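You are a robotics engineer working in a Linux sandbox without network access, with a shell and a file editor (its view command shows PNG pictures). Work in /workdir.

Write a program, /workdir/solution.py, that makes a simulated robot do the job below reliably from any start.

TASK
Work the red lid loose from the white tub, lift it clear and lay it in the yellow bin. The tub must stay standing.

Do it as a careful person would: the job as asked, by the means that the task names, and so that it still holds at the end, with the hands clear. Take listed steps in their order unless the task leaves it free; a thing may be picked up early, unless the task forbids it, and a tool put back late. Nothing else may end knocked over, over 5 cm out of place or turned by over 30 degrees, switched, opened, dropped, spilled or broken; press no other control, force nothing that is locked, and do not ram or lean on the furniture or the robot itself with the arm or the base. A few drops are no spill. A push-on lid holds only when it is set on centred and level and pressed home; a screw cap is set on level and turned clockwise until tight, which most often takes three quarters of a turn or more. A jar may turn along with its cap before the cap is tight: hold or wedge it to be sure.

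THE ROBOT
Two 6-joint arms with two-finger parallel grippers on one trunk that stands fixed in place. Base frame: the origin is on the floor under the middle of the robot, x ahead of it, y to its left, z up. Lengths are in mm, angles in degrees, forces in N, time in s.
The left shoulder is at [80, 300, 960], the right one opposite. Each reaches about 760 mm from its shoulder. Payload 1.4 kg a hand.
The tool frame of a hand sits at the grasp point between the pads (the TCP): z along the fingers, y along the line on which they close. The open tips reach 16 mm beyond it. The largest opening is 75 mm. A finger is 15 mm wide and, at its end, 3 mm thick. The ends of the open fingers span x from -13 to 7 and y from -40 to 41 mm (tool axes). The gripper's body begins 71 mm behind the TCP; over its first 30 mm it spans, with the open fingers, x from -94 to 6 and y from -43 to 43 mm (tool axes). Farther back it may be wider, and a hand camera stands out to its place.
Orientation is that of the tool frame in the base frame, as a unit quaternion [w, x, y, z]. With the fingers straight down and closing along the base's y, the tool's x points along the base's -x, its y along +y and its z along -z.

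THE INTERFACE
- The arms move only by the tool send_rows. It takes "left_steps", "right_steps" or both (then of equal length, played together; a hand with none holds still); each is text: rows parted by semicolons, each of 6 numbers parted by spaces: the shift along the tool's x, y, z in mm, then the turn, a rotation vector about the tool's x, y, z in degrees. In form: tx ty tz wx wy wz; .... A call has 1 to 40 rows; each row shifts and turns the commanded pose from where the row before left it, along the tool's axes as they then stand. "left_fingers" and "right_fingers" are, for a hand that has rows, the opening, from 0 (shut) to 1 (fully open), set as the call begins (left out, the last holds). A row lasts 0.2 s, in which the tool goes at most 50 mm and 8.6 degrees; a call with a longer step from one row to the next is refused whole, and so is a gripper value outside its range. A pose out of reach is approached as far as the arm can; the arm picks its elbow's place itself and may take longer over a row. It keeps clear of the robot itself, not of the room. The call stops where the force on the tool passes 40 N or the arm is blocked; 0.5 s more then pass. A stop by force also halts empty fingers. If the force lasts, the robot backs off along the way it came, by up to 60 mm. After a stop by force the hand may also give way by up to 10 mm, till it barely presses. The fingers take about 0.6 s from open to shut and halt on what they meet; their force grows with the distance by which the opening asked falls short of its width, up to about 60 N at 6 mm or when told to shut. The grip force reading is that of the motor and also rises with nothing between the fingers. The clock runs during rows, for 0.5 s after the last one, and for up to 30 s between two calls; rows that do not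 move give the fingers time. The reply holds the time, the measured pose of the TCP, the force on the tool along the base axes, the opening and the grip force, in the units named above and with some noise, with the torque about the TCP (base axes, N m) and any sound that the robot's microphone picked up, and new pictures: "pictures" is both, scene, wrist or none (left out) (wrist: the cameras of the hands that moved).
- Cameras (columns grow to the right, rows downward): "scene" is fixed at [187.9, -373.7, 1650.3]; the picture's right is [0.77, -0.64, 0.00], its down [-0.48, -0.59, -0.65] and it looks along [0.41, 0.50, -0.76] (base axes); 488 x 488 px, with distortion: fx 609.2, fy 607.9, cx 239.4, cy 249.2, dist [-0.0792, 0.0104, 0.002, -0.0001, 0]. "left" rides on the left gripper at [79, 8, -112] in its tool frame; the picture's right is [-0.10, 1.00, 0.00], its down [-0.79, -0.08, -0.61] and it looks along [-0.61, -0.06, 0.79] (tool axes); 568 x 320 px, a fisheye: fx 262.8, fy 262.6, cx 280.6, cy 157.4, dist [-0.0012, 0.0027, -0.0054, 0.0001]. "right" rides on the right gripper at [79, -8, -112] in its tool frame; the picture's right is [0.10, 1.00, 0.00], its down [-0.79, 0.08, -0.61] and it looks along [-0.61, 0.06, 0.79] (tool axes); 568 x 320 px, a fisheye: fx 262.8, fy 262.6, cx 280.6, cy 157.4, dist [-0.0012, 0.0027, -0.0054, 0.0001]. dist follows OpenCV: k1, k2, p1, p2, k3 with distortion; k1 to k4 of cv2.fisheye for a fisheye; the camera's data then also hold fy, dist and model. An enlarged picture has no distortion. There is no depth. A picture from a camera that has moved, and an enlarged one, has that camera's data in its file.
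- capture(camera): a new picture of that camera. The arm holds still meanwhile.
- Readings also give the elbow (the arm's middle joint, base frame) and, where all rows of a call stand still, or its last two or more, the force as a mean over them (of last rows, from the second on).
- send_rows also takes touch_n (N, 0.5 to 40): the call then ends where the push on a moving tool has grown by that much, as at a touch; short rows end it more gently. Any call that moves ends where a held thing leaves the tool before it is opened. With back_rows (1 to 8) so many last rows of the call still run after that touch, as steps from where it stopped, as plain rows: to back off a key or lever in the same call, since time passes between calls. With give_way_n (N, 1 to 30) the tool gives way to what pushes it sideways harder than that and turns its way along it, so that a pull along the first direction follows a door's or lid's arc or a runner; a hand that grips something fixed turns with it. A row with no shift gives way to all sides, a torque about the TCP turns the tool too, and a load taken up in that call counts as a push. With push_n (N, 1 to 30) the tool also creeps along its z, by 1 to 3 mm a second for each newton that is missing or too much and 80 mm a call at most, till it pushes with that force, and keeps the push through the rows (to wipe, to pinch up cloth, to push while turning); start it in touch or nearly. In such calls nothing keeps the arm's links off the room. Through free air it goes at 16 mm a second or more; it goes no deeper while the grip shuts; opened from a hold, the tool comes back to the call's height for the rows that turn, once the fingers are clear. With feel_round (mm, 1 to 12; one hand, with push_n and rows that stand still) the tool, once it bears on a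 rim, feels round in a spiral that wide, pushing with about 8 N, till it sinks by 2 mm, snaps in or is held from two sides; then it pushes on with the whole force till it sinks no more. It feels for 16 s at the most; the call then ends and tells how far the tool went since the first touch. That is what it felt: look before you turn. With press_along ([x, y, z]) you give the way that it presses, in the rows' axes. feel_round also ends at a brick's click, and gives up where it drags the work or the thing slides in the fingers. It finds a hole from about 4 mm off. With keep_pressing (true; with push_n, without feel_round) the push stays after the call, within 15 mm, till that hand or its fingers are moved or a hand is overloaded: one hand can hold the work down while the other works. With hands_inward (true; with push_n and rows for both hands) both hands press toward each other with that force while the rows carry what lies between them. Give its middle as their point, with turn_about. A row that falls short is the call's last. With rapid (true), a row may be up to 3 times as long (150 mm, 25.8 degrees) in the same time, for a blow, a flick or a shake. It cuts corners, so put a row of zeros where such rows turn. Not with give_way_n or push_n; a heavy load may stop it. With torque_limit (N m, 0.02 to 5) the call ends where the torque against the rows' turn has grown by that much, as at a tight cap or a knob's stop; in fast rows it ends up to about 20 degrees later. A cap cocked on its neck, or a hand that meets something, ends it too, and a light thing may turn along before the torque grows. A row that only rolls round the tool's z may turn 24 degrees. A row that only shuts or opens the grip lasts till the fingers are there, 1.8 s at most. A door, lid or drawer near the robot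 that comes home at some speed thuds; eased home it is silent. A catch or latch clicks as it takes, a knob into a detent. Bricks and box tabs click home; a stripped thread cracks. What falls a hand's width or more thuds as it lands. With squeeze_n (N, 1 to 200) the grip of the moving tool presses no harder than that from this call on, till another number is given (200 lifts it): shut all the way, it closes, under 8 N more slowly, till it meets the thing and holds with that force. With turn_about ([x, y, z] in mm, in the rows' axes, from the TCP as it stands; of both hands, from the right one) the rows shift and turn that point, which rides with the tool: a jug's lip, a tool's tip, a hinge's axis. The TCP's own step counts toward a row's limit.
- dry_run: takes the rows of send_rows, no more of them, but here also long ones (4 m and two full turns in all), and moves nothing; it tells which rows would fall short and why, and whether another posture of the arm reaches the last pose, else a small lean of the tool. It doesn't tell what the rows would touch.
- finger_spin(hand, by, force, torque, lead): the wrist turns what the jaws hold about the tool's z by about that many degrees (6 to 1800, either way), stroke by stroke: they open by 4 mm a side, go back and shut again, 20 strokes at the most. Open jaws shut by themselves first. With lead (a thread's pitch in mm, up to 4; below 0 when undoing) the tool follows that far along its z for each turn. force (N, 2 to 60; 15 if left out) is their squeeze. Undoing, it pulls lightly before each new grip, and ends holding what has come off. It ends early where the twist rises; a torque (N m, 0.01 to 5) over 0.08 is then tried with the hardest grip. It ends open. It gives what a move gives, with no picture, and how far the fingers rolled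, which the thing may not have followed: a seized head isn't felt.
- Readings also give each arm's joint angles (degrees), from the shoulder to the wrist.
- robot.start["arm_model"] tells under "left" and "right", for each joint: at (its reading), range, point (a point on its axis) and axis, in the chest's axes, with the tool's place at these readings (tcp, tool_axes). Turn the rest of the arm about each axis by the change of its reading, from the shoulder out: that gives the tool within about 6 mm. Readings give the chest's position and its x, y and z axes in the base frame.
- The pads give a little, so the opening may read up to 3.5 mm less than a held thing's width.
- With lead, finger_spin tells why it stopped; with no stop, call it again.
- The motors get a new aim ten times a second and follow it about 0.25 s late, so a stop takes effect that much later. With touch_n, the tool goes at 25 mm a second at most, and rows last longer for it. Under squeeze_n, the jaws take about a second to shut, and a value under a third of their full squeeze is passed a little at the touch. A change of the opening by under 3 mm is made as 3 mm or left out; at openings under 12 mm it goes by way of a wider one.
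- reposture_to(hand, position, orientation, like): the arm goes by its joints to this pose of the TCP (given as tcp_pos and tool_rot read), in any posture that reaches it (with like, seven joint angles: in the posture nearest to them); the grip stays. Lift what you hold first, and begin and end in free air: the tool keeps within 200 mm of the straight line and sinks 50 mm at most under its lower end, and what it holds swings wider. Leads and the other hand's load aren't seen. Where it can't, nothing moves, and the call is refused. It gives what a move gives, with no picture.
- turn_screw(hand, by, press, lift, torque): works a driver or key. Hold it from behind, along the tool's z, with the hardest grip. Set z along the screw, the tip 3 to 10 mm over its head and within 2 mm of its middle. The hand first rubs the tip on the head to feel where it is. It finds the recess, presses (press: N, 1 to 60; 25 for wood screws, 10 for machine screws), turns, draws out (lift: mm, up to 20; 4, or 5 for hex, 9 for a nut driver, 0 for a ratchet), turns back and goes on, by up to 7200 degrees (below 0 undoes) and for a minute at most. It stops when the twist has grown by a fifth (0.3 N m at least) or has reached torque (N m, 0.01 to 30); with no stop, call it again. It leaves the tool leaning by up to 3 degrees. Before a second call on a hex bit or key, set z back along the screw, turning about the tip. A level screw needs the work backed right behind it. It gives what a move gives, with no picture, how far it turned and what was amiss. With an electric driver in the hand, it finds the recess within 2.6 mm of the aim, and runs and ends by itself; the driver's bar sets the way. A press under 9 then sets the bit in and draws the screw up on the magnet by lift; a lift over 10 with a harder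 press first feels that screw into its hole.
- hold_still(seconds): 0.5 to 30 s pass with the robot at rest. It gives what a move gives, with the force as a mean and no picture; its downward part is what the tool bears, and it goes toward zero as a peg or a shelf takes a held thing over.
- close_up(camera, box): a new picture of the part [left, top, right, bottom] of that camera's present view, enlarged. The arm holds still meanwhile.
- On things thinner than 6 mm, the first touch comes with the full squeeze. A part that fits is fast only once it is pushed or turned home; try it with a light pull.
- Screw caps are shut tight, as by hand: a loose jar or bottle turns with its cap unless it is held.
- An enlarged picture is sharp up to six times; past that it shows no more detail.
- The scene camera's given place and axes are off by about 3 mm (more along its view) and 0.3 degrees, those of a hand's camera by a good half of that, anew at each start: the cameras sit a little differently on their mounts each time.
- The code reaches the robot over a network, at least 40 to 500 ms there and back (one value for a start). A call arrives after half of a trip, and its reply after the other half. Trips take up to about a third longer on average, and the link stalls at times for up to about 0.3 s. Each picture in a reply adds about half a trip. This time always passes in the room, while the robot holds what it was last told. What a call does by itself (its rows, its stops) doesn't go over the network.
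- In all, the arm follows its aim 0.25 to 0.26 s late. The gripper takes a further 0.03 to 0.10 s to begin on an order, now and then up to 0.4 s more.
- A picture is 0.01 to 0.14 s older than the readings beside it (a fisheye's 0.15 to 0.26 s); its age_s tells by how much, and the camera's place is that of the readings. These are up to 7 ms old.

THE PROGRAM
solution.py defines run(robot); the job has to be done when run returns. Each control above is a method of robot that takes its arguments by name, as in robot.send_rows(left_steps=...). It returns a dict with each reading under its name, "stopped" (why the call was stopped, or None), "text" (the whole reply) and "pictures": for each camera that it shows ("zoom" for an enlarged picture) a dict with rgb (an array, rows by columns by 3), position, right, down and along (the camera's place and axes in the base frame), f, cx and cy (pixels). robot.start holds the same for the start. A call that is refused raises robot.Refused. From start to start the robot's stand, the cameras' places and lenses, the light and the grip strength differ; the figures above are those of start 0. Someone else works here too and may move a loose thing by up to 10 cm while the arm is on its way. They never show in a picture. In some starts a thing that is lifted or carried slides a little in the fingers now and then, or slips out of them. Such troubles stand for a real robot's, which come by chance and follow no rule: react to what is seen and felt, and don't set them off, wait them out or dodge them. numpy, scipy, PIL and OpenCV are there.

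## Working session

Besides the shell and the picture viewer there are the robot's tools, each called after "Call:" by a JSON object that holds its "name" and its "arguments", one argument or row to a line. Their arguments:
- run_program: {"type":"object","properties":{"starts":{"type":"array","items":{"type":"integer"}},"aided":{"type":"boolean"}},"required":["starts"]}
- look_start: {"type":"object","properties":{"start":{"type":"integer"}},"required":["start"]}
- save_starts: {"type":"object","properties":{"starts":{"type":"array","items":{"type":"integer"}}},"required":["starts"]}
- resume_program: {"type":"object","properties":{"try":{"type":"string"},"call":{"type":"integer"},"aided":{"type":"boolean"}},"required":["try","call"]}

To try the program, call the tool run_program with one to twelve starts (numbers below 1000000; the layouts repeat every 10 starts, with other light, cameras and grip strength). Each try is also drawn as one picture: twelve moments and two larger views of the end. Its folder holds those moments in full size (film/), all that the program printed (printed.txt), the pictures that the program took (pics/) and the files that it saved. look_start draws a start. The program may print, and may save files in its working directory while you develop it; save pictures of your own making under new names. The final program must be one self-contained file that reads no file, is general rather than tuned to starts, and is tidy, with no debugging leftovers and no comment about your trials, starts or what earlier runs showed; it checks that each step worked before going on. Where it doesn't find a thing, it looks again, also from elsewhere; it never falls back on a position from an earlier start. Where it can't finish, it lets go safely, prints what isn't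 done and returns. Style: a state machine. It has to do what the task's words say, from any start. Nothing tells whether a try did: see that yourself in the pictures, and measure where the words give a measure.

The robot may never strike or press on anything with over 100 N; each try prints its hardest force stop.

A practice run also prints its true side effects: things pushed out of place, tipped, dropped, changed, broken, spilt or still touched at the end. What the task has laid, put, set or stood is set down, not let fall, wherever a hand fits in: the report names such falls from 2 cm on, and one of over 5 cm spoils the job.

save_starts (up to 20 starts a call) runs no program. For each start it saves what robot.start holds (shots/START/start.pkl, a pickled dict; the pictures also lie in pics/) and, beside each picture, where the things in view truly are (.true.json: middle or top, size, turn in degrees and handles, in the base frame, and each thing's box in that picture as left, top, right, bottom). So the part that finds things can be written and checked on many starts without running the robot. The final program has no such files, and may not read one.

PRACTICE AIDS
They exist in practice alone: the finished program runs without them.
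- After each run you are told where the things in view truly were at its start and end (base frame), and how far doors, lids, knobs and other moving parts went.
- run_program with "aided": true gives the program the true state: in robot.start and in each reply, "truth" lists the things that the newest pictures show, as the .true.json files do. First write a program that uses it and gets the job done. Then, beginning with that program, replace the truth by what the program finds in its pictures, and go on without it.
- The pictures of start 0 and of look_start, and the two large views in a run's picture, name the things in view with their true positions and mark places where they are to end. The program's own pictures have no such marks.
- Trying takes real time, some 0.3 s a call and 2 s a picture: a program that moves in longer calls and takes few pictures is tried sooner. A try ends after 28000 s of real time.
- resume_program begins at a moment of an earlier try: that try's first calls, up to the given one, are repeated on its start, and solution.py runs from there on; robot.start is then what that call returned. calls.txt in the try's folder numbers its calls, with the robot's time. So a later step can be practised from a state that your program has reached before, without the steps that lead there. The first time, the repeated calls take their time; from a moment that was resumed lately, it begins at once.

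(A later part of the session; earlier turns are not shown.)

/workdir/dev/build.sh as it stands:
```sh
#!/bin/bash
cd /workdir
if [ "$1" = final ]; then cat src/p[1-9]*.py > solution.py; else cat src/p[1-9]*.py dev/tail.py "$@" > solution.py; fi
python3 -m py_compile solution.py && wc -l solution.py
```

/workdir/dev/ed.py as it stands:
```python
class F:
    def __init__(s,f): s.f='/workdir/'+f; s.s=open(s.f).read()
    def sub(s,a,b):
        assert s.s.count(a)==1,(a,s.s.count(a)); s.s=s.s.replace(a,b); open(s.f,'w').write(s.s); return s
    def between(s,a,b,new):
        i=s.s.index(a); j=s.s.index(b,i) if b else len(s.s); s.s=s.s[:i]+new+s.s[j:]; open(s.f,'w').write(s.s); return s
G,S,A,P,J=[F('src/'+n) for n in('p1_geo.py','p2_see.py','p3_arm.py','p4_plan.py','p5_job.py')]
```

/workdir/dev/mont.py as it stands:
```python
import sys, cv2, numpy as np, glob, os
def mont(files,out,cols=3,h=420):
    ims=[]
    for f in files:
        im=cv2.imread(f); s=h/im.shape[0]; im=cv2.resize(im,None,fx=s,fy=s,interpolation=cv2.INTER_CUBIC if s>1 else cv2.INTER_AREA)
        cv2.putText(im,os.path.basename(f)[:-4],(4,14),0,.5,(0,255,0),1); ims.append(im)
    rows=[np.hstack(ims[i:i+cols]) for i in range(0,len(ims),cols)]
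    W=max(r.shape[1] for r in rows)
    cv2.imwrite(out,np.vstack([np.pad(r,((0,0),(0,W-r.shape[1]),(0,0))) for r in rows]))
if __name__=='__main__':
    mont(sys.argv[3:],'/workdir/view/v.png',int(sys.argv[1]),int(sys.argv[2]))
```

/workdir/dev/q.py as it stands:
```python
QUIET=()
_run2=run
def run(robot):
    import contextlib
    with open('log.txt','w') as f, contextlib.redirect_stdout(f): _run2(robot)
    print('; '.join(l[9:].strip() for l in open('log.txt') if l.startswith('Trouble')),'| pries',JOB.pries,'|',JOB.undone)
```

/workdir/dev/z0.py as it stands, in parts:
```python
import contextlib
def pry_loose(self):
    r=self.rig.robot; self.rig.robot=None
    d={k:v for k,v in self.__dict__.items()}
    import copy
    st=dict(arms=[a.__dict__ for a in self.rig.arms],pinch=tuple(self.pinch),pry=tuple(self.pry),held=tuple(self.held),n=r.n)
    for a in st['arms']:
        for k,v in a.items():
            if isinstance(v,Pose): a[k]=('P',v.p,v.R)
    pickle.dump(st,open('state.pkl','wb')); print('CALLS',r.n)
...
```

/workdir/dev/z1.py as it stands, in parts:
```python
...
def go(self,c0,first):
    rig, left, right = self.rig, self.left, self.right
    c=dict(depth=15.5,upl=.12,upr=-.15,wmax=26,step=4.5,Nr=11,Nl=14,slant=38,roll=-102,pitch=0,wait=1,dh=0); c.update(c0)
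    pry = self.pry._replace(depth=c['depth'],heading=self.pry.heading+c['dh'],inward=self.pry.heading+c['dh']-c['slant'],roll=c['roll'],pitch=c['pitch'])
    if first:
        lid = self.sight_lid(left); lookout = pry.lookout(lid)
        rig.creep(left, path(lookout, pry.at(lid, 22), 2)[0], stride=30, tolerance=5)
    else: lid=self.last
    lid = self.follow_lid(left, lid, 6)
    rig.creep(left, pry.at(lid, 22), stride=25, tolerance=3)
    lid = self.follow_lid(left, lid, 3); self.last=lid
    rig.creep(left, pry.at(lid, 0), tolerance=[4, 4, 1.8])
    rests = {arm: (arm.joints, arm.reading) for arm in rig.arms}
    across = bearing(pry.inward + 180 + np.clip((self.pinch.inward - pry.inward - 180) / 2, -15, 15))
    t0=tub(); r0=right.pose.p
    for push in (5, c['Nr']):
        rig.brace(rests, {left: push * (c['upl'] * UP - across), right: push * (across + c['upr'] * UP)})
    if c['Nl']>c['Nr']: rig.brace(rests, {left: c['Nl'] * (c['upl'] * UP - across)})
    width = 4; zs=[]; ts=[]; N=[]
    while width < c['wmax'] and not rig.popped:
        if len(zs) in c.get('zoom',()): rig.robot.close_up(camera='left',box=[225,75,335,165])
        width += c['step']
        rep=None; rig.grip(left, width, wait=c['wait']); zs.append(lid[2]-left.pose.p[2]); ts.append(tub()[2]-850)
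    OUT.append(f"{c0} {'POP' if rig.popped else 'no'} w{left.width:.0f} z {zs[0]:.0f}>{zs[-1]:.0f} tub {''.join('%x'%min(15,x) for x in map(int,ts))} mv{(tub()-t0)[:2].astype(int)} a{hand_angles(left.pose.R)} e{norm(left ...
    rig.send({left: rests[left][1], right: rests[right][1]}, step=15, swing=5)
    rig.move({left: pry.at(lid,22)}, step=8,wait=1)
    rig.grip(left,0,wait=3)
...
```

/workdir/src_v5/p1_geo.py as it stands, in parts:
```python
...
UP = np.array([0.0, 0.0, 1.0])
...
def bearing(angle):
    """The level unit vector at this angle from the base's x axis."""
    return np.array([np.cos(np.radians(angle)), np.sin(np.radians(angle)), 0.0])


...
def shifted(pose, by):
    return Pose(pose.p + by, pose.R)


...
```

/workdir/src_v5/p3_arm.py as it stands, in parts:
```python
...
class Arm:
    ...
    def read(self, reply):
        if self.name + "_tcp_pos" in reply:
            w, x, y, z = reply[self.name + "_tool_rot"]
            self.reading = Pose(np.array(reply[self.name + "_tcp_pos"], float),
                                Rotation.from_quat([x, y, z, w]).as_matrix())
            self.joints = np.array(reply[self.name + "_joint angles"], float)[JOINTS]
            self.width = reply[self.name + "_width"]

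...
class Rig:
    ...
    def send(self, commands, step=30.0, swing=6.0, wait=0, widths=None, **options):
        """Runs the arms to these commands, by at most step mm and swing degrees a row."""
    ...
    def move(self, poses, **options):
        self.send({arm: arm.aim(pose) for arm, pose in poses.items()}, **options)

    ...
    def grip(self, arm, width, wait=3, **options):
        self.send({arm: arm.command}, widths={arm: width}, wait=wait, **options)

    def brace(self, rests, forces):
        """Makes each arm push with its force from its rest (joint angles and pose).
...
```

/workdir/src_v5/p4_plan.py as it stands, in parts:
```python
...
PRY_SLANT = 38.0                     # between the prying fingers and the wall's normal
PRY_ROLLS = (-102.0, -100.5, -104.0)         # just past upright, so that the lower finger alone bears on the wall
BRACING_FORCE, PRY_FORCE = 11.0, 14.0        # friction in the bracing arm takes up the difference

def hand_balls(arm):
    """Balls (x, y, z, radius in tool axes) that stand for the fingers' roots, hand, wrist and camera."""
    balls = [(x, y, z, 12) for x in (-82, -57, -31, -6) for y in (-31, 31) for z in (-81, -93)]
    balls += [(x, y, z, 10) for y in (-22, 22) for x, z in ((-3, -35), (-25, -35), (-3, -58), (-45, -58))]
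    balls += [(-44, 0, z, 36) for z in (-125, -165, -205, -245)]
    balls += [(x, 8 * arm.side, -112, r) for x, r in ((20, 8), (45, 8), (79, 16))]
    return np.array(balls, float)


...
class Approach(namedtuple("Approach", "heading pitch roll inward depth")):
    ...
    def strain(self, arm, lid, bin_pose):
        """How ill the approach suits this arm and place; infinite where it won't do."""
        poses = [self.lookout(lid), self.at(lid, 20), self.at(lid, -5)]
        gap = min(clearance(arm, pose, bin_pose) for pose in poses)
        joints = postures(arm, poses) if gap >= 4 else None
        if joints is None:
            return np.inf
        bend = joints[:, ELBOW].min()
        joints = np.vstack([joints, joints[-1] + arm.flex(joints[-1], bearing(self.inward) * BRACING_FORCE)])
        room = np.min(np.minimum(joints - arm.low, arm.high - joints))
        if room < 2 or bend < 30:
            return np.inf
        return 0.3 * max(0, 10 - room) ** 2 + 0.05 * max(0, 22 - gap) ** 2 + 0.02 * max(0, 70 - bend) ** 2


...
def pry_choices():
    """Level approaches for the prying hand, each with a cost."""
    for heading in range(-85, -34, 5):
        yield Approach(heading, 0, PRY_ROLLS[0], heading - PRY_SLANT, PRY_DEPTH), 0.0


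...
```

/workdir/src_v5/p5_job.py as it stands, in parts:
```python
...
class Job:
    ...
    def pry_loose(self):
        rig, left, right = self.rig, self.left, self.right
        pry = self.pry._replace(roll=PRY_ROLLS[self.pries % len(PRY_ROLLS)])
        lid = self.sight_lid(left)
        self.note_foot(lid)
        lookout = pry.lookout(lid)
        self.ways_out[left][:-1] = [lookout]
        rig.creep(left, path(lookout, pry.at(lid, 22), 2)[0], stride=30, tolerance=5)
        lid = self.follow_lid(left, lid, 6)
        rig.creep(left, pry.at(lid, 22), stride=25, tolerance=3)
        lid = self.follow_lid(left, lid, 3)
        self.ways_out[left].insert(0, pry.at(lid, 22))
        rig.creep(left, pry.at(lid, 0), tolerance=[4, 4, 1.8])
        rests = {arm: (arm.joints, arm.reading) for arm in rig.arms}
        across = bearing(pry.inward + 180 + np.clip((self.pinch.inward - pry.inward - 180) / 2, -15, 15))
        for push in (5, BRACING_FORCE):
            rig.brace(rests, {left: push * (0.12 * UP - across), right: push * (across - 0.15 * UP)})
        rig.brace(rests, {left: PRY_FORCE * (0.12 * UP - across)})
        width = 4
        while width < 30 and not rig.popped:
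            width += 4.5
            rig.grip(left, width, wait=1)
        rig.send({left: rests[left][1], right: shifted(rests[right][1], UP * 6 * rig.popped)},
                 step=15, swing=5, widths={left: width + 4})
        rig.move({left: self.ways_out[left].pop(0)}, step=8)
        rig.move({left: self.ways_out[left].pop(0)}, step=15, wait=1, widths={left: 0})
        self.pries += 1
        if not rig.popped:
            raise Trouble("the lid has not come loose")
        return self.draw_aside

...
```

Call:
{"name": "run_program", "arguments": {
  "starts": [47,45],
  "aided": true
}}

```text
start 47: the program ran to its end; ended at 28 s after 27 calls; force stops 0; side effects: stock tub is still touched; stock tub/cap is still touched; picture: runs/049_start47/film.png
truly, at the start (base frame, mm): stock tub middle [650.0, 100.0, 850.0], turned 90.0 degrees; stock tub lid middle [650.0, 100.0, 898.0], turned 90.0 degrees; dispatch bin middle [690.0, -170.0, 840.0], turned 90.0 degrees; cut lining piece middle [709.0, 411.0, 800.0], its own corners [[855.0, 264.0, 800.0], [836.0, 564.0, 800.0], [573.0, 554.0, 800.0], [591.0, 254.0, 800.0]], 100% lying open; top thread cupboard drawer middle [671.0, 350.0, 630.0], slid to 0.0 (shut 0.0, open 308.0); impulse sealer cord middle [748.0, -552.0, 895.0]
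truly, at the end (base frame, mm): stock tub middle [648.0, 104.0, 850.0], turned 90.0 degrees; stock tub lid middle [648.0, 104.0, 898.0], turned 90.0 degrees; dispatch bin middle [690.0, -170.0, 840.0], turned 90.0 degrees; cut lining piece middle [709.0, 411.0, 800.0], its own corners [[855.0, 264.0, 800.0], [836.0, 564.0, 800.0], [573.0, 554.0, 800.0], [591.0, 254.0, 800.0]], 100% lying open; top thread cupboard drawer middle [671.0, 350.0, 630.0], slid to 0.0 (shut 0.0, open 308.0)
truly, parts that move: top thread cupboard drawer slides from 0 (shut) to 308 (open) mm: 0 at the start, 0 to 0 on the way, 0 at the end
 27

start 45: the program ran to its end; ended at 29 s after 26 calls; force stops 0; side effects: stock tub/cap is still touched; picture: runs/049_start45/film.png
truly, at the start (base frame, mm): stock tub middle [650.0, 150.0, 850.0], turned 90.0 degrees; stock tub lid middle [650.0, 150.0, 898.0], turned 90.0 degrees; dispatch bin middle [690.0, -120.0, 840.0], turned 90.0 degrees; cut lining piece middle [709.0, 461.0, 800.0], its own corners [[855.0, 314.0, 800.0], [836.0, 614.0, 800.0], [573.0, 604.0, 800.0], [591.0, 304.0, 800.0]], 100% lying open; top thread cupboard drawer middle [671.0, 400.0, 630.0], slid to 0.0 (shut 0.0, open 308.0); impulse sealer cord middle [748.0, -502.0, 895.0]; impulse sealer middle [480.0, -730.0, 925.0], turned 90.0 degrees
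truly, at the end (base frame, mm): stock tub middle [648.0, 153.0, 851.0], turned 90.0 degrees; stock tub lid middle [648.0, 153.0, 898.0], turned 90.0 degrees; dispatch bin middle [690.0, -120.0, 840.0], turned 90.0 degrees; cut lining piece middle [709.0, 461.0, 800.0], its own corners [[855.0, 314.0, 800.0], [836.0, 614.0, 800.0], [573.0, 604.0, 800.0], [591.0, 304.0, 800.0]], 100% lying open; top thread cupboard drawer middle [671.0, 400.0, 630.0], slid to 0.0 (shut 0.0, open 308.0)
truly, parts that move: top thread cupboard drawer slides from 0 (shut) to 308 (open) mm: 0 at the start, 0 to 0 on the way, 0 at the end
 26
```

```bash
cd /workdir && tail -2 runs/049_start47/calls.txt; tail -2 runs/049_start45/calls.txt; cat > dev/z.py <<'EOF'
SRC='049_start47'
LADDER=[dict(zoom=(0,2,4)),dict(roll=-107,zoom=(0,2,4)),dict(roll=-112,zoom=(0,2,4)),dict(roll=-97,zoom=(0,2,4)),dict(Nr=14,Nl=18),dict(Nr=17,Nl=22)]
EOF
dev/build.sh dev/z1.py dev/z.py
```

```text
26 26.2 s send_rows
27 27.4 s send_rows
25 28.1 s send_rows
26 29.3 s send_rows
1133 solution.py
```

Call:
{"name": "resume_program", "arguments": {
  "try": "runs/049_start47",
  "call": 27,
  "aided": true
}}

```text
start 47: the program ran to its end; ended at 137 s after 94 calls; force stops 0; side effects: stock tub is still touched; stock tub/cap is still touched; picture: runs/050_start47/film.png
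truly, at the start (base frame, mm): stock tub middle [650.0, 100.0, 850.0], turned 90.0 degrees; stock tub lid middle [650.0, 100.0, 898.0], turned 90.0 degrees; dispatch bin middle [690.0, -170.0, 840.0], turned 90.0 degrees; cut lining piece middle [709.0, 411.0, 800.0], its own corners [[855.0, 264.0, 800.0], [836.0, 564.0, 800.0], [573.0, 554.0, 800.0], [591.0, 254.0, 800.0]], 100% lying open; top thread cupboard drawer middle [671.0, 350.0, 630.0], slid to 0.0 (shut 0.0, open 308.0); impulse sealer cord middle [748.0, -552.0, 895.0]
truly, at the end (base frame, mm): stock tub middle [652.0, 97.0, 850.0], turned 91.0 degrees; stock tub lid middle [652.0, 96.0, 902.0], turned 90.0 degrees; dispatch bin middle [690.0, -170.0, 840.0], turned 90.0 degrees; cut lining piece middle [709.0, 411.0, 800.0], its own corners [[855.0, 264.0, 800.0], [836.0, 564.0, 800.0], [573.0, 554.0, 800.0], [591.0, 254.0, 800.0]], 100% lying open; top thread cupboard drawer middle [671.0, 350.0, 630.0], slid to 0.0 (shut 0.0, open 308.0)
truly, parts that move: top thread cupboard drawer slides from 0 (shut) to 308 (open) mm: 0 at the start, 0 to 0 on the way, 0 at the end
{'zoom': (0, 2, 4)} no w26 z 14>16 tub 00124 mv[ 1 -1] a[ -60.4   -0.2 -101.8] e72
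{'roll': -107, 'zoom': (0, 2, 4)} no w26 z 15>20 tub 10001 mv[ 1 -2] a[ -60.4    0.2 -107. ] e71
{'roll': -112, 'zoom': (0, 2, 4)} no w25 z 15>19 tub 10111 mv[ 0 -1] a[ -60.8    0.3 -112.4] e70
{'roll': -97, 'zoom': (0, 2, 4)} POP w26 z 15>16 tub 00012 mv[ 0 -1] a[-61.4  -0.1 -97.2] e68
```

```bash
cd /workdir && python3 dev/mont.py 3 330 runs/050_start47/pics/*zoom*.png 2>&1 | tail -1; ls runs/050_start47/pics | grep png | tr '\n' ' '
```

```text
033_left.png 037_left.png 041_left.png 055_zoom.png 058_zoom.png 062_zoom.png 068_left.png 070_left.png 080_zoom.png 083_zoom.png 087_zoom.png 093_left.png 095_left.png 105_zoom.png 108_zoom.png 112_zoom.png 118_left.png 123_left.png 132_zoom.png 136_zoom.png 139_zoom.png 
```

View /workdir/view/v.png

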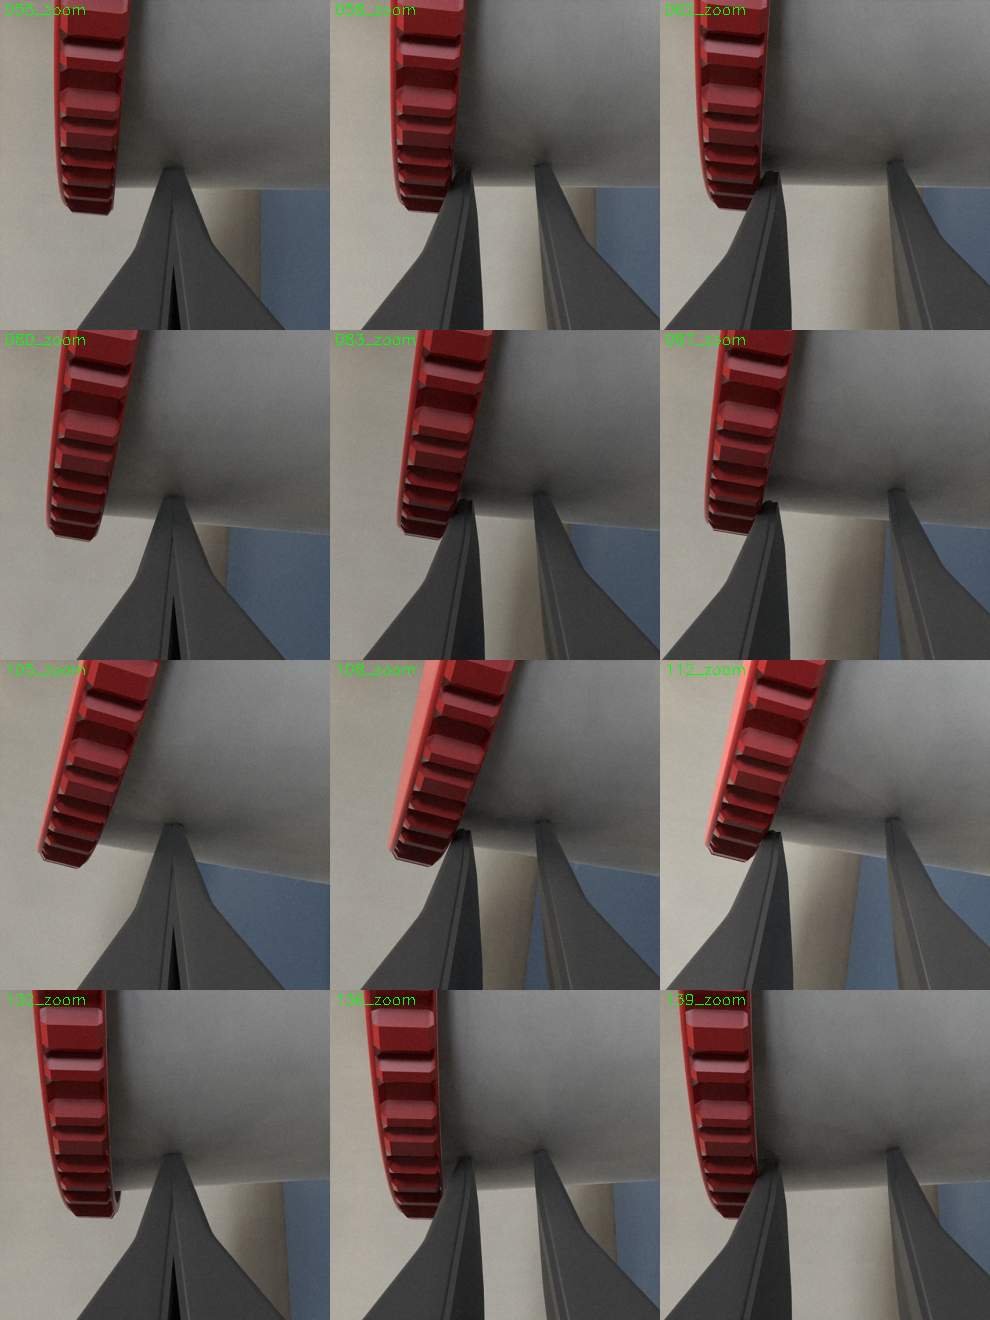

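```bash
cd /workdir && cat > dev/lad.sh <<'EOF'
#!/bin/bash
# usage: lad.sh SRC "dict args" [forces]
cd /workdir
echo "SRC='$1'; K=dict($2); LADDER=[dict(K,Nr=a,Nl=b) for a,b in (${3:-(5,7),(7,9),(9,11.5),(11,14),(14,18)})]" > dev/z.py
dev/build.sh dev/z1.py dev/z.py >/dev/null
EOF
chmod +x dev/lad.sh; sed -i 's/ a{hand_angles(left.pose.R)}//' dev/z1.py; dev/lad.sh 049_start47 "roll=-97"
```

```text
(no output)
```

Call:
{"name": "resume_program", "arguments": {
  "try": "runs/049_start47",
  "call": 27,
  "aided": true
}}

```text
start 47: the program ran to its end; ended at 130 s after 83 calls; force stops 0; side effects: stock tub is still touched; stock tub/cap is still touched; picture: runs/051_start47/film.png
truly, at the start (base frame, mm): stock tub middle [650.0, 100.0, 850.0], turned 90.0 degrees; stock tub lid middle [650.0, 100.0, 898.0], turned 90.0 degrees; dispatch bin middle [690.0, -170.0, 840.0], turned 90.0 degrees; cut lining piece middle [709.0, 411.0, 800.0], its own corners [[855.0, 264.0, 800.0], [836.0, 564.0, 800.0], [573.0, 554.0, 800.0], [591.0, 254.0, 800.0]], 100% lying open; top thread cupboard drawer middle [671.0, 350.0, 630.0], slid to 0.0 (shut 0.0, open 308.0); impulse sealer cord middle [748.0, -552.0, 895.0]
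truly, at the end (base frame, mm): stock tub middle [652.0, 97.0, 850.0], turned 89.0 degrees; stock tub lid middle [652.0, 97.0, 901.0], turned 89.0 degrees; dispatch bin middle [690.0, -170.0, 840.0], turned 90.0 degrees; cut lining piece middle [709.0, 411.0, 800.0], its own corners [[855.0, 264.0, 800.0], [836.0, 564.0, 800.0], [573.0, 554.0, 800.0], [591.0, 254.0, 800.0]], 100% lying open; top thread cupboard drawer middle [671.0, 350.0, 630.0], slid to 0.0 (shut 0.0, open 308.0)
truly, parts that move: top thread cupboard drawer slides from 0 (shut) to 308 (open) mm: 0 at the start, 0 to 0 on the way, 0 at the end
{'roll': -97, 'Nr': 5, 'Nl': 7} no w26 z 17>17 tub 00124 mv[ 1 -1] e36
{'roll': -97, 'Nr': 7, 'Nl': 9} no w26 z 15>16 tub 12346 mv[ 2 -1] e49
{'roll': -97, 'Nr': 9, 'Nl': 11.5} no w26 z 18>19 tub 00124 mv[ 1 -1] e61
{'roll': -97, 'Nr': 11, 'Nl': 14} POP w22 z 15>18 tub 1112 mv[ 1 -2] e75
```

```bash
cd /workdir && dev/lad.sh 049_start47 "roll=-102" "(14,18),(17,22)"
```

```text
(no output)
```

Call:
{"name": "resume_program", "arguments": {
  "try": "runs/049_start47",
  "call": 27,
  "aided": true
}}

```text
start 47: the program ran to its end; ended at 56 s after 22 calls; force stops 0; side effects: stock tub is still touched; stock tub/cap is still touched; picture: runs/052_start47/film.png
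truly, at the start (base frame, mm): stock tub middle [650.0, 100.0, 850.0], turned 90.0 degrees; stock tub lid middle [650.0, 100.0, 898.0], turned 90.0 degrees; dispatch bin middle [690.0, -170.0, 840.0], turned 90.0 degrees; cut lining piece middle [709.0, 411.0, 800.0], its own corners [[855.0, 264.0, 800.0], [836.0, 564.0, 800.0], [573.0, 554.0, 800.0], [591.0, 254.0, 800.0]], 100% lying open; top thread cupboard drawer middle [671.0, 350.0, 630.0], slid to 0.0 (shut 0.0, open 308.0); impulse sealer cord middle [748.0, -552.0, 895.0]
truly, at the end (base frame, mm): stock tub middle [650.0, 100.0, 850.0], turned 90.0 degrees; stock tub lid middle [649.0, 100.0, 900.0], turned 90.0 degrees; dispatch bin middle [690.0, -170.0, 840.0], turned 90.0 degrees; cut lining piece middle [709.0, 411.0, 800.0], its own corners [[855.0, 264.0, 800.0], [836.0, 564.0, 800.0], [573.0, 554.0, 800.0], [591.0, 254.0, 800.0]], 100% lying open; top thread cupboard drawer middle [671.0, 350.0, 630.0], slid to 0.0 (shut 0.0, open 308.0)
truly, parts that move: top thread cupboard drawer slides from 0 (shut) to 308 (open) mm: 0 at the start, 0 to 0 on the way, 0 at the end
{'roll': -102, 'Nr': 14, 'Nl': 18} POP w17 z 15>14 tub 001 mv[ 0 -2] e90
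```

```bash
cd /workdir && dev/lad.sh 049_start47 "roll=-102,step=12,wmax=27"
```

```text
(no output)
```

Call:
{"name": "resume_program", "arguments": {
  "try": "runs/049_start47",
  "call": 27,
  "aided": true
}}

```text
start 47: the program ran to its end; ended at 71 s after 37 calls; force stops 0; side effects: stock tub is still touched; stock tub/cap is still touched; picture: runs/053_start47/film.png
truly, at the start (base frame, mm): stock tub middle [650.0, 100.0, 850.0], turned 90.0 degrees; stock tub lid middle [650.0, 100.0, 898.0], turned 90.0 degrees; dispatch bin middle [690.0, -170.0, 840.0], turned 90.0 degrees; cut lining piece middle [709.0, 411.0, 800.0], its own corners [[855.0, 264.0, 800.0], [836.0, 564.0, 800.0], [573.0, 554.0, 800.0], [591.0, 254.0, 800.0]], 100% lying open; top thread cupboard drawer middle [671.0, 350.0, 630.0], slid to 0.0 (shut 0.0, open 308.0); impulse sealer cord middle [748.0, -552.0, 895.0]
truly, at the end (base frame, mm): stock tub middle [650.0, 100.0, 850.0], turned 90.0 degrees; stock tub lid middle [650.0, 100.0, 901.0], turned 90.0 degrees; dispatch bin middle [690.0, -170.0, 840.0], turned 90.0 degrees; cut lining piece middle [709.0, 411.0, 800.0], its own corners [[855.0, 264.0, 800.0], [836.0, 564.0, 800.0], [573.0, 554.0, 800.0], [591.0, 254.0, 800.0]], 100% lying open; top thread cupboard drawer middle [671.0, 350.0, 630.0], slid to 0.0 (shut 0.0, open 308.0)
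truly, parts that move: top thread cupboard drawer slides from 0 (shut) to 308 (open) mm: 0 at the start, 0 to 0 on the way, 0 at the end
{'roll': -102, 'step': 12, 'wmax': 27, 'Nr': 5, 'Nl': 7} no w27 z 14>16 tub 24 mv[ 2 -1] e37
{'roll': -102, 'step': 12, 'wmax': 27, 'Nr': 7, 'Nl': 9} POP w28 z 16>21 tub 22 mv[-1 -3] e45
```

```bash
cd /workdir && dev/lad.sh 049_start47 "roll=-101,step=26,wmax=27,wait=2"
```

```text
(no output)
```

Call:
{"name": "resume_program", "arguments": {
  "try": "runs/049_start47",
  "call": 27,
  "aided": true
}}

```text
start 47: the program ran to its end; ended at 50 s after 20 calls; force stops 0; side effects: stock tub/cap is still touched; picture: runs/054_start47/film.png
truly, at the start (base frame, mm): stock tub middle [650.0, 100.0, 850.0], turned 90.0 degrees; stock tub lid middle [650.0, 100.0, 898.0], turned 90.0 degrees; dispatch bin middle [690.0, -170.0, 840.0], turned 90.0 degrees; cut lining piece middle [709.0, 411.0, 800.0], its own corners [[855.0, 264.0, 800.0], [836.0, 564.0, 800.0], [573.0, 554.0, 800.0], [591.0, 254.0, 800.0]], 100% lying open; top thread cupboard drawer middle [671.0, 350.0, 630.0], slid to 0.0 (shut 0.0, open 308.0); impulse sealer cord middle [748.0, -552.0, 895.0]
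truly, at the end (base frame, mm): stock tub middle [650.0, 100.0, 850.0], turned 91.0 degrees; stock tub lid middle [651.0, 100.0, 903.0], turned 90.0 degrees; dispatch bin middle [690.0, -170.0, 840.0], turned 90.0 degrees; cut lining piece middle [709.0, 411.0, 800.0], its own corners [[855.0, 264.0, 800.0], [836.0, 564.0, 800.0], [573.0, 554.0, 800.0], [591.0, 254.0, 800.0]], 100% lying open; top thread cupboard drawer middle [671.0, 350.0, 630.0], slid to 0.0 (shut 0.0, open 308.0)
truly, parts that move: top thread cupboard drawer slides from 0 (shut) to 308 (open) mm: 0 at the start, 0 to 0 on the way, 0 at the end
{'roll': -101, 'step': 26, 'wmax': 27, 'wait': 2, 'Nr': 5, 'Nl': 7} POP w30 z 14>14 tub 2 mv[ 0 -2] e36
```

```bash
cd /workdir && dev/lad.sh 049_start45 "roll=-101,step=26,wmax=27,wait=2"
```

```text
(no output)
```

Call:
{"name": "resume_program", "arguments": {
  "try": "runs/049_start45",
  "call": 26,
  "aided": true
}}

```text
start 45: the program ran to its end; ended at 54 s after 20 calls; force stops 0; side effects: stock tub/cap is still touched; picture: runs/055_start45/film.png
truly, at the start (base frame, mm): stock tub middle [650.0, 150.0, 850.0], turned 90.0 degrees; stock tub lid middle [650.0, 150.0, 898.0], turned 90.0 degrees; dispatch bin middle [690.0, -120.0, 840.0], turned 90.0 degrees; cut lining piece middle [709.0, 461.0, 800.0], its own corners [[855.0, 314.0, 800.0], [836.0, 614.0, 800.0], [573.0, 604.0, 800.0], [591.0, 304.0, 800.0]], 100% lying open; top thread cupboard drawer middle [671.0, 400.0, 630.0], slid to 0.0 (shut 0.0, open 308.0); impulse sealer cord middle [748.0, -502.0, 895.0]; impulse sealer middle [480.0, -730.0, 925.0], turned 90.0 degrees
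truly, at the end (base frame, mm): stock tub middle [649.0, 150.0, 850.0], turned 91.0 degrees; stock tub lid middle [650.0, 149.0, 905.0], turned 90.0 degrees; dispatch bin middle [690.0, -120.0, 840.0], turned 90.0 degrees; cut lining piece middle [709.0, 461.0, 800.0], its own corners [[855.0, 314.0, 800.0], [836.0, 614.0, 800.0], [573.0, 604.0, 800.0], [591.0, 304.0, 800.0]], 100% lying open; top thread cupboard drawer middle [671.0, 400.0, 630.0], slid to 0.0 (shut 0.0, open 308.0)
truly, parts that move: top thread cupboard drawer slides from 0 (shut) to 308 (open) mm: 0 at the start, 0 to 0 on the way, 0 at the end
{'roll': -101, 'step': 26, 'wmax': 27, 'wait': 2, 'Nr': 5, 'Nl': 7} POP w30 z 15>15 tub 2 mv[ 0 -3] e31
```

```bash
cd /workdir && dev/lad.sh 049_start45 "roll=-101"
```

```text
(no output)
```

Call:
{"name": "resume_program", "arguments": {
  "try": "runs/049_start45",
  "call": 26,
  "aided": true
}}

```text
start 45: the program ran to its end; ended at 167 s after 102 calls; force stops 0; side effects: stock tub is still touched; stock tub/cap is still touched; picture: runs/056_start45/film.png
truly, at the start (base frame, mm): stock tub middle [650.0, 150.0, 850.0], turned 90.0 degrees; stock tub lid middle [650.0, 150.0, 898.0], turned 90.0 degrees; dispatch bin middle [690.0, -120.0, 840.0], turned 90.0 degrees; cut lining piece middle [709.0, 461.0, 800.0], its own corners [[855.0, 314.0, 800.0], [836.0, 614.0, 800.0], [573.0, 604.0, 800.0], [591.0, 304.0, 800.0]], 100% lying open; top thread cupboard drawer middle [671.0, 400.0, 630.0], slid to 0.0 (shut 0.0, open 308.0); impulse sealer cord middle [748.0, -502.0, 895.0]; impulse sealer middle [480.0, -730.0, 925.0], turned 90.0 degrees
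truly, at the end (base frame, mm): stock tub middle [652.0, 143.0, 852.0], turned 89.0 degrees; stock tub lid middle [652.0, 142.0, 900.0], turned 89.0 degrees; dispatch bin middle [690.0, -120.0, 840.0], turned 90.0 degrees; cut lining piece middle [709.0, 461.0, 800.0], its own corners [[855.0, 314.0, 800.0], [836.0, 614.0, 800.0], [573.0, 604.0, 800.0], [591.0, 304.0, 800.0]], 100% lying open; top thread cupboard drawer middle [671.0, 400.0, 630.0], slid to 0.0 (shut 0.0, open 308.0)
truly, parts that move: top thread cupboard drawer slides from 0 (shut) to 308 (open) mm: 0 at the start, 0 to 0 on the way, 0 at the end
{'roll': -101, 'Nr': 5, 'Nl': 7} no w26 z 17>19 tub 11123 mv[ 1 -2] e31
{'roll': -101, 'Nr': 7, 'Nl': 9} no w26 z 15>20 tub 11232 mv[ 1 -2] e40
{'roll': -101, 'Nr': 9, 'Nl': 11.5} no w26 z 17>18 tub 11124 mv[ 2 -2] e53
{'roll': -101, 'Nr': 11, 'Nl': 14} no w26 z 16>18 tub 11235 mv[ 2 -1] e64
{'roll': -101, 'Nr': 14, 'Nl': 18} no w26 z 15>20 tub 11322 mv[ 2 -2] e82
```

```bash
cd /workdir && cat > /tmp/e4.py <<'EOF'
exec(open('/workdir/dev/ed.py').read())
P.between("PRY_ROLLS =","\n\ndef hand_balls",'''PRY_ROLL = -101.0                    # just past upright, so that the lower finger alone bears on the wall
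PRY_OPENING = 28.0
PRY_FORCES = (9.0, 11.5, 14.0)       # with which the fingertip is pressed on the wall, go by go
BRACING_SHARE = 0.8                  # friction in the bracing arm takes up the rest
''')
P.sub("bearing(self.inward) * BRACING_FORCE)","bearing(self.inward) * PRY_FORCES[1])")
P.sub("PRY_ROLLS[0]","PRY_ROLL")
J.sub("        pry = self.pry._replace(roll=PRY_ROLLS[self.pries % len(PRY_ROLLS)])\n","        pry, force = self.pry, PRY_FORCES[min(self.pries, len(PRY_FORCES) - 1)]\n")
J.between("        for push in (5, BRACING_FORCE):","        rig.move({left: self.ways_out[left].pop(0)}, step=8)",'''        for push in (4, BRACING_SHARE * force):
            rig.brace(rests, {left: push * (0.12 * UP - across), right: push * (across - 0.15 * UP)})
        rig.brace(rests, {left: force * (0.12 * UP - across)})
        rig.grip(left, PRY_OPENING, wait=2)
        rig.send({left: rests[left][1], right: shifted(rests[right][1], UP * 6 * rig.popped)}, step=15, swing=5)
''')
J.sub("    def pry_loose(self):\n",'''    def pry_loose(self):
        """Braces the tub between the hands and opens the left one in one brisk stroke, as a slow one just slides."""
''')
EOF
python3 /tmp/e4.py; dev/build.sh dev/q.py
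```

```text
1094 solution.py
```

Call:
{"name": "run_program", "arguments": {
  "starts": [45,47,50,51,52,53,54,56,58,59],
  "aided": true
}}

```text
start 45: the program ran to its end; ended at 115 s after 93 calls; force stops 0; side effects: none; picture: runs/057_start45/film.png
truly, at the start (base frame, mm): stock tub middle [650.0, 150.0, 850.0], turned 90.0 degrees; stock tub lid middle [650.0, 150.0, 898.0], turned 90.0 degrees; dispatch bin middle [690.0, -120.0, 840.0], turned 90.0 degrees; cut lining piece middle [709.0, 461.0, 800.0], its own corners [[855.0, 314.0, 800.0], [836.0, 614.0, 800.0], [573.0, 604.0, 800.0], [591.0, 304.0, 800.0]], 100% lying open; top thread cupboard drawer middle [671.0, 400.0, 630.0], slid to 0.0 (shut 0.0, open 308.0); impulse sealer cord middle [748.0, -502.0, 895.0]; impulse sealer middle [480.0, -730.0, 925.0], turned 90.0 degrees
truly, at the end (base frame, mm): stock tub middle [650.0, 150.0, 850.0], turned 90.0 degrees; dispatch bin middle [690.0, -120.0, 840.0], turned 90.0 degrees; stock tub lid middle [716.0, -121.0, 809.0], turned 41.0 degrees; cut lining piece middle [709.0, 461.0, 800.0], its own corners [[855.0, 314.0, 800.0], [836.0, 614.0, 800.0], [573.0, 604.0, 800.0], [591.0, 304.0, 800.0]], 100% lying open; impulse sealer cord middle [748.0, -502.0, 895.0]; top thread cupboard drawer middle [671.0, 400.0, 630.0], slid to 0.0 (shut 0.0, open 308.0); impulse sealer plug middle [938.0, -470.0, 1020.0], turned -90.0 degrees
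truly, parts that move: top thread cupboard drawer slides from 0 (shut) to 308 (open) mm: 0 at the start, 0 to 0 on the way, 0 at the end; right thread cupboard door turns from 0 (shut) to 108 (open) degrees: 0 at the start, 0 to 0 on the way, 0 at the end
 | pries 1 | None

start 47: the program ran to its end; ended at 167 s after 147 calls; force stops 0; side effects: none; picture: runs/057_start47/film.png
truly, at the start (base frame, mm): stock tub middle [650.0, 100.0, 850.0], turned 90.0 degrees; stock tub lid middle [650.0, 100.0, 898.0], turned 90.0 degrees; dispatch bin middle [690.0, -170.0, 840.0], turned 90.0 degrees; cut lining piece middle [709.0, 411.0, 800.0], its own corners [[855.0, 264.0, 800.0], [836.0, 564.0, 800.0], [573.0, 554.0, 800.0], [591.0, 254.0, 800.0]], 100% lying open; top thread cupboard drawer middle [671.0, 350.0, 630.0], slid to 0.0 (shut 0.0, open 308.0); impulse sealer cord middle [748.0, -552.0, 895.0]
truly, at the end (base frame, mm): stock tub middle [648.0, 105.0, 850.0], turned 91.0 degrees; dispatch bin middle [690.0, -170.0, 840.0], turned 90.0 degrees; stock tub lid middle [716.0, -172.0, 809.0], turned 43.0 degrees; cut lining piece middle [709.0, 411.0, 800.0], its own corners [[855.0, 264.0, 800.0], [836.0, 564.0, 800.0], [573.0, 554.0, 800.0], [591.0, 254.0, 800.0]], 100% lying open; impulse sealer cord middle [748.0, -552.0, 895.0]; top thread cupboard drawer middle [671.0, 350.0, 630.0], slid to 0.0 (shut 0.0, open 308.0); impulse sealer plug middle [938.0, -520.0, 1020.0], turned -90.0 degrees
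truly, parts that move: top thread cupboard drawer slides from 0 (shut) to 308 (open) mm: 0 at the start, 0 to 0 on the way, 0 at the end; right thread cupboard door turns from 0 (shut) to 108 (open) degrees: 0 at the start, 0 to 0 on the way, 0 at the end
the lid has not come loose | pries 2 | None

start 50: the program ran to its end; ended at 123 s after 93 calls; force stops 0; side effects: none; picture: runs/057_start50/film.png
truly, at the start (base frame, mm): stock tub middle [600.0, 100.0, 850.0], turned 90.0 degrees; dispatch bin middle [640.0, -170.0, 840.0], turned 90.0 degrees; stock tub lid middle [600.0, 100.0, 898.0], turned 90.0 degrees; cut lining piece middle [659.0, 411.0, 800.0], its own corners [[805.0, 264.0, 800.0], [786.0, 564.0, 800.0], [523.0, 554.0, 800.0], [541.0, 254.0, 800.0]], 100% lying open; top thread cupboard drawer middle [621.0, 350.0, 630.0], slid to 0.0 (shut 0.0, open 308.0); impulse sealer cord middle [698.0, -552.0, 895.0]
truly, at the end (base frame, mm): stock tub middle [600.0, 101.0, 850.0], turned 91.0 degrees; dispatch bin middle [640.0, -170.0, 840.0], turned 90.0 degrees; stock tub lid middle [664.0, -172.0, 809.0], turned 41.0 degrees; cut lining piece middle [659.0, 411.0, 800.0], its own corners [[805.0, 264.0, 800.0], [786.0, 564.0, 800.0], [523.0, 554.0, 800.0], [541.0, 254.0, 800.0]], 100% lying open; impulse sealer cord middle [698.0, -552.0, 895.0]; top thread cupboard drawer middle [621.0, 350.0, 630.0], slid to 0.0 (shut 0.0, open 308.0); impulse sealer plug middle [888.0, -520.0, 1020.0], turned -90.0 degrees
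truly, parts that move: top thread cupboard drawer slides from 0 (shut) to 308 (open) mm: 0 at the start, 0 to 0 on the way, 0 at the end; right thread cupboard door turns from 0 (shut) to 108 (open) degrees: 0 at the start, 0 to 0 on the way, 0 at the end
 | pries 1 | None

start 51: the program ran to its end; ended at 115 s after 95 calls; force stops 0; side effects: none; picture: runs/057_start51/film.png
truly, at the start (base frame, mm): stock tub middle [650.0, 150.0, 850.0], turned 90.0 degrees; stock tub lid middle [650.0, 150.0, 898.0], turned 90.0 degrees; dispatch bin middle [690.0, -120.0, 840.0], turned 90.0 degrees; cut lining piece middle [709.0, 461.0, 800.0], its own corners [[855.0, 314.0, 800.0], [836.0, 614.0, 800.0], [573.0, 604.0, 800.0], [591.0, 304.0, 800.0]], 100% lying open; top thread cupboard drawer middle [671.0, 400.0, 630.0], slid to 0.0 (shut 0.0, open 308.0); impulse sealer cord middle [748.0, -502.0, 895.0]; impulse sealer middle [480.0, -730.0, 925.0], turned 90.0 degrees
truly, at the end (base frame, mm): stock tub middle [649.0, 153.0, 850.0], turned 89.0 degrees; dispatch bin middle [691.0, -120.0, 840.0], turned 90.0 degrees; stock tub lid middle [713.0, -122.0, 809.0], turned 41.0 degrees; cut lining piece middle [709.0, 461.0, 800.0], its own corners [[855.0, 314.0, 800.0], [836.0, 614.0, 800.0], [573.0, 604.0, 800.0], [591.0, 304.0, 800.0]], 100% lying open; impulse sealer cord middle [748.0, -502.0, 895.0]; top thread cupboard drawer middle [671.0, 400.0, 630.0], slid to 0.0 (shut 0.0, open 308.0); impulse sealer plug middle [938.0, -470.0, 1020.0], turned -90.0 degrees
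truly, parts that move: top thread cupboard drawer slides from 0 (shut) to 308 (open) mm: 0 at the start, 0 to 0 on the way, 0 at the end; right thread cupboard door turns from 0 (shut) to 108 (open) degrees: 0 at the start, 0 to 0 on the way, 0 at the end
 | pries 1 | None

start 52: the program ran to its end; ended at 131 s after 97 calls; force stops 0; side effects: none; picture: runs/057_start52/film.png
truly, at the start (base frame, mm): stock tub middle [650.0, 50.0, 850.0], turned 90.0 degrees; dispatch bin middle [690.0, -220.0, 840.0], turned 90.0 degrees; cut lining piece middle [709.0, 361.0, 800.0], its own corners [[855.0, 214.0, 800.0], [836.0, 514.0, 800.0], [573.0, 504.0, 800.0], [591.0, 204.0, 800.0]], 100% lying open; stock tub lid middle [650.0, 50.0, 898.0], turned 90.0 degrees; top thread cupboard drawer middle [671.0, 300.0, 630.0], slid to 0.0 (shut 0.0, open 308.0)
truly, at the end (base frame, mm): stock tub middle [650.0, 52.0, 850.0], turned 91.0 degrees; dispatch bin middle [691.0, -220.0, 840.0], turned 90.0 degrees; stock tub lid middle [713.0, -222.0, 809.0], turned 46.0 degrees; cut lining piece middle [709.0, 361.0, 800.0], its own corners [[855.0, 214.0, 800.0], [836.0, 514.0, 800.0], [573.0, 504.0, 800.0], [591.0, 204.0, 800.0]], 100% lying open; impulse sealer cord middle [748.0, -602.0, 895.0]; top thread cupboard drawer middle [671.0, 300.0, 630.0], slid to 0.0 (shut 0.0, open 308.0); impulse sealer plug middle [938.0, -570.0, 1020.0], turned -90.0 degrees
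truly, parts that move: top thread cupboard drawer slides from 0 (shut) to 308 (open) mm: 0 at the start, 0 to 0 on the way, 0 at the end; right thread cupboard door turns from 0 (shut) to 108 (open) degrees: 0 at the start, 0 to 0 on the way, 0 at the end
 | pries 1 | None

start 53: the program ran to its end; ended at 192 s after 157 calls; force stops 0; side effects: none; picture: runs/057_start53/film.png
truly, at the start (base frame, mm): stock tub middle [650.0, 100.0, 850.0], turned 90.0 degrees; stock tub lid middle [650.0, 100.0, 898.0], turned 90.0 degrees; dispatch bin middle [690.0, -170.0, 840.0], turned 90.0 degrees; cut lining piece middle [709.0, 411.0, 800.0], its own corners [[855.0, 264.0, 800.0], [836.0, 564.0, 800.0], [573.0, 554.0, 800.0], [591.0, 254.0, 800.0]], 100% lying open; top thread cupboard drawer middle [671.0, 350.0, 630.0], slid to 0.0 (shut 0.0, open 308.0); impulse sealer cord middle [748.0, -552.0, 895.0]
truly, at the end (base frame, mm): stock tub middle [649.0, 102.0, 850.0], turned 94.0 degrees; dispatch bin middle [690.0, -170.0, 840.0], turned 90.0 degrees; stock tub lid middle [714.0, -172.0, 809.0], turned 41.0 degrees; cut lining piece middle [709.0, 411.0, 800.0], its own corners [[855.0, 264.0, 800.0], [836.0, 564.0, 800.0], [573.0, 554.0, 800.0], [591.0, 254.0, 800.0]], 100% lying open; impulse sealer cord middle [748.0, -552.0, 895.0]; top thread cupboard drawer middle [671.0, 350.0, 630.0], slid to 0.0 (shut 0.0, open 308.0); impulse sealer plug middle [938.0, -520.0, 1020.0], turned -90.0 degrees
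truly, parts that move: top thread cupboard drawer slides from 0 (shut) to 308 (open) mm: 0 at the start, 0 to 0 on the way, 0 at the end; right thread cupboard door turns from 0 (shut) to 108 (open) degrees: 0 at the start, 0 to 0 on the way, 0 at the end
the lid has not come loose | pries 2 | None

start 54: the program ran to its end; ended at 97 s after 94 calls; force stops 0; side effects: none; picture: runs/057_start54/film.png
truly, at the start (base frame, mm): stock tub middle [600.0, 100.0, 850.0], turned 90.0 degrees; dispatch bin middle [640.0, -170.0, 840.0], turned 90.0 degrees; stock tub lid middle [600.0, 100.0, 898.0], turned 90.0 degrees; cut lining piece middle [659.0, 411.0, 800.0], its own corners [[805.0, 264.0, 800.0], [786.0, 564.0, 800.0], [523.0, 554.0, 800.0], [541.0, 254.0, 800.0]], 100% lying open; top thread cupboard drawer middle [621.0, 350.0, 630.0], slid to 0.0 (shut 0.0, open 308.0); impulse sealer cord middle [698.0, -552.0, 895.0]
truly, at the end (base frame, mm): stock tub middle [598.0, 100.0, 850.0], turned 90.0 degrees; dispatch bin middle [638.0, -170.0, 840.0], turned 90.0 degrees; stock tub lid middle [658.0, -173.0, 809.0], turned 38.0 degrees; cut lining piece middle [659.0, 411.0, 800.0], its own corners [[805.0, 264.0, 800.0], [786.0, 564.0, 800.0], [523.0, 554.0, 800.0], [541.0, 254.0, 800.0]], 100% lying open; impulse sealer cord middle [698.0, -552.0, 895.0]; top thread cupboard drawer middle [621.0, 350.0, 630.0], slid to 0.0 (shut 0.0, open 308.0); impulse sealer plug middle [888.0, -520.0, 1020.0], turned -90.0 degrees
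truly, parts that move: top thread cupboard drawer slides from 0 (shut) to 308 (open) mm: 0 at the start, 0 to 0 on the way, 0 at the end; right thread cupboard door turns from 0 (shut) to 108 (open) degrees: 0 at the start, 0 to 0 on the way, 0 at the end
 | pries 1 | None

start 56: the program ran to its end; ended at 181 s after 153 calls; force stops 0; side effects: none; picture: runs/057_start56/film.png
truly, at the start (base frame, mm): stock tub middle [650.0, 50.0, 850.0], turned 90.0 degrees; dispatch bin middle [690.0, -220.0, 840.0], turned 90.0 degrees; cut lining piece middle [709.0, 361.0, 800.0], its own corners [[855.0, 214.0, 800.0], [836.0, 514.0, 800.0], [573.0, 504.0, 800.0], [591.0, 204.0, 800.0]], 100% lying open; stock tub lid middle [650.0, 50.0, 898.0], turned 90.0 degrees; top thread cupboard drawer middle [671.0, 300.0, 630.0], slid to 0.0 (shut 0.0, open 308.0)
truly, at the end (base frame, mm): stock tub middle [646.0, 56.0, 850.0], turned 93.0 degrees; dispatch bin middle [690.0, -220.0, 840.0], turned 90.0 degrees; stock tub lid middle [712.0, -220.0, 809.0], turned 42.0 degrees; cut lining piece middle [709.0, 361.0, 800.0], its own corners [[855.0, 214.0, 800.0], [836.0, 514.0, 800.0], [573.0, 504.0, 800.0], [591.0, 204.0, 800.0]], 100% lying open; impulse sealer cord middle [748.0, -602.0, 895.0]; top thread cupboard drawer middle [671.0, 300.0, 630.0], slid to 0.0 (shut 0.0, open 308.0); impulse sealer plug middle [938.0, -570.0, 1020.0], turned -90.0 degrees
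truly, parts that move: top thread cupboard drawer slides from 0 (shut) to 308 (open) mm: 0 at the start, 0 to 0 on the way, 0 at the end; right thread cupboard door turns from 0 (shut) to 108 (open) degrees: 0 at the start, 0 to 0 on the way, 0 at the end
the lid has not come loose | pries 2 | None

start 58: the program ran to its end; ended at 110 s after 95 calls; force stops 0; side effects: none; picture: runs/057_start58/film.png
truly, at the start (base frame, mm): stock tub middle [600.0, 100.0, 850.0], turned 90.0 degrees; dispatch bin middle [640.0, -170.0, 840.0], turned 90.0 degrees; stock tub lid middle [600.0, 100.0, 898.0], turned 90.0 degrees; cut lining piece middle [659.0, 411.0, 800.0], its own corners [[805.0, 264.0, 800.0], [786.0, 564.0, 800.0], [523.0, 554.0, 800.0], [541.0, 254.0, 800.0]], 100% lying open; top thread cupboard drawer middle [621.0, 350.0, 630.0], slid to 0.0 (shut 0.0, open 308.0); impulse sealer cord middle [698.0, -552.0, 895.0]
truly, at the end (base frame, mm): stock tub middle [598.0, 100.0, 850.0], turned 91.0 degrees; dispatch bin middle [640.0, -170.0, 840.0], turned 90.0 degrees; stock tub lid middle [667.0, -171.0, 809.0], turned 42.0 degrees; cut lining piece middle [659.0, 411.0, 800.0], its own corners [[805.0, 264.0, 800.0], [786.0, 564.0, 800.0], [523.0, 554.0, 800.0], [541.0, 254.0, 800.0]], 100% lying open; impulse sealer cord middle [698.0, -552.0, 895.0]; top thread cupboard drawer middle [621.0, 350.0, 630.0], slid to 0.0 (shut 0.0, open 308.0); impulse sealer plug middle [888.0, -520.0, 1020.0], turned -90.0 degrees
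truly, parts that move: top thread cupboard drawer slides from 0 (shut) to 308 (open) mm: 0 at the start, 0 to 0 on the way, 0 at the end; right thread cupboard door turns from 0 (shut) to 108 (open) degrees: 0 at the start, 0 to 0 on the way, 0 at the end
 | pries 1 | None

start 59: the program ran to its end; ended at 120 s after 100 calls; force stops 0; side effects: none; picture: runs/057_start59/film.png
truly, at the start (base frame, mm): stock tub middle [650.0, 150.0, 850.0], turned 90.0 degrees; stock tub lid middle [650.0, 150.0, 898.0], turned 90.0 degrees; dispatch bin middle [690.0, -120.0, 840.0], turned 90.0 degrees; cut lining piece middle [709.0, 461.0, 800.0], its own corners [[855.0, 314.0, 800.0], [836.0, 614.0, 800.0], [573.0, 604.0, 800.0], [591.0, 304.0, 800.0]], 100% lying open; top thread cupboard drawer middle [671.0, 400.0, 630.0], slid to 0.0 (shut 0.0, open 308.0); impulse sealer cord middle [748.0, -502.0, 895.0]; impulse sealer middle [480.0, -730.0, 925.0], turned 90.0 degrees
truly, at the end (base frame, mm): stock tub middle [651.0, 152.0, 850.0], turned 90.0 degrees; dispatch bin middle [688.0, -120.0, 840.0], turned 90.0 degrees; stock tub lid middle [713.0, -122.0, 809.0], turned 40.0 degrees; cut lining piece middle [709.0, 461.0, 800.0], its own corners [[855.0, 314.0, 800.0], [836.0, 614.0, 800.0], [573.0, 604.0, 800.0], [591.0, 304.0, 800.0]], 100% lying open; impulse sealer cord middle [748.0, -502.0, 895.0]; top thread cupboard drawer middle [671.0, 400.0, 630.0], slid to 0.0 (shut 0.0, open 308.0); impulse sealer plug middle [938.0, -470.0, 1020.0], turned -90.0 degrees
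truly, parts that move: top thread cupboard drawer slides from 0 (shut) to 308 (open) mm: 0 at the start, 0 to 0 on the way, 0 at the end; right thread cupboard door turns from 0 (shut) to 108 (open) degrees: 0 at the start, 0 to 0 on the way, 0 at the end
 | pries 1 | None
```

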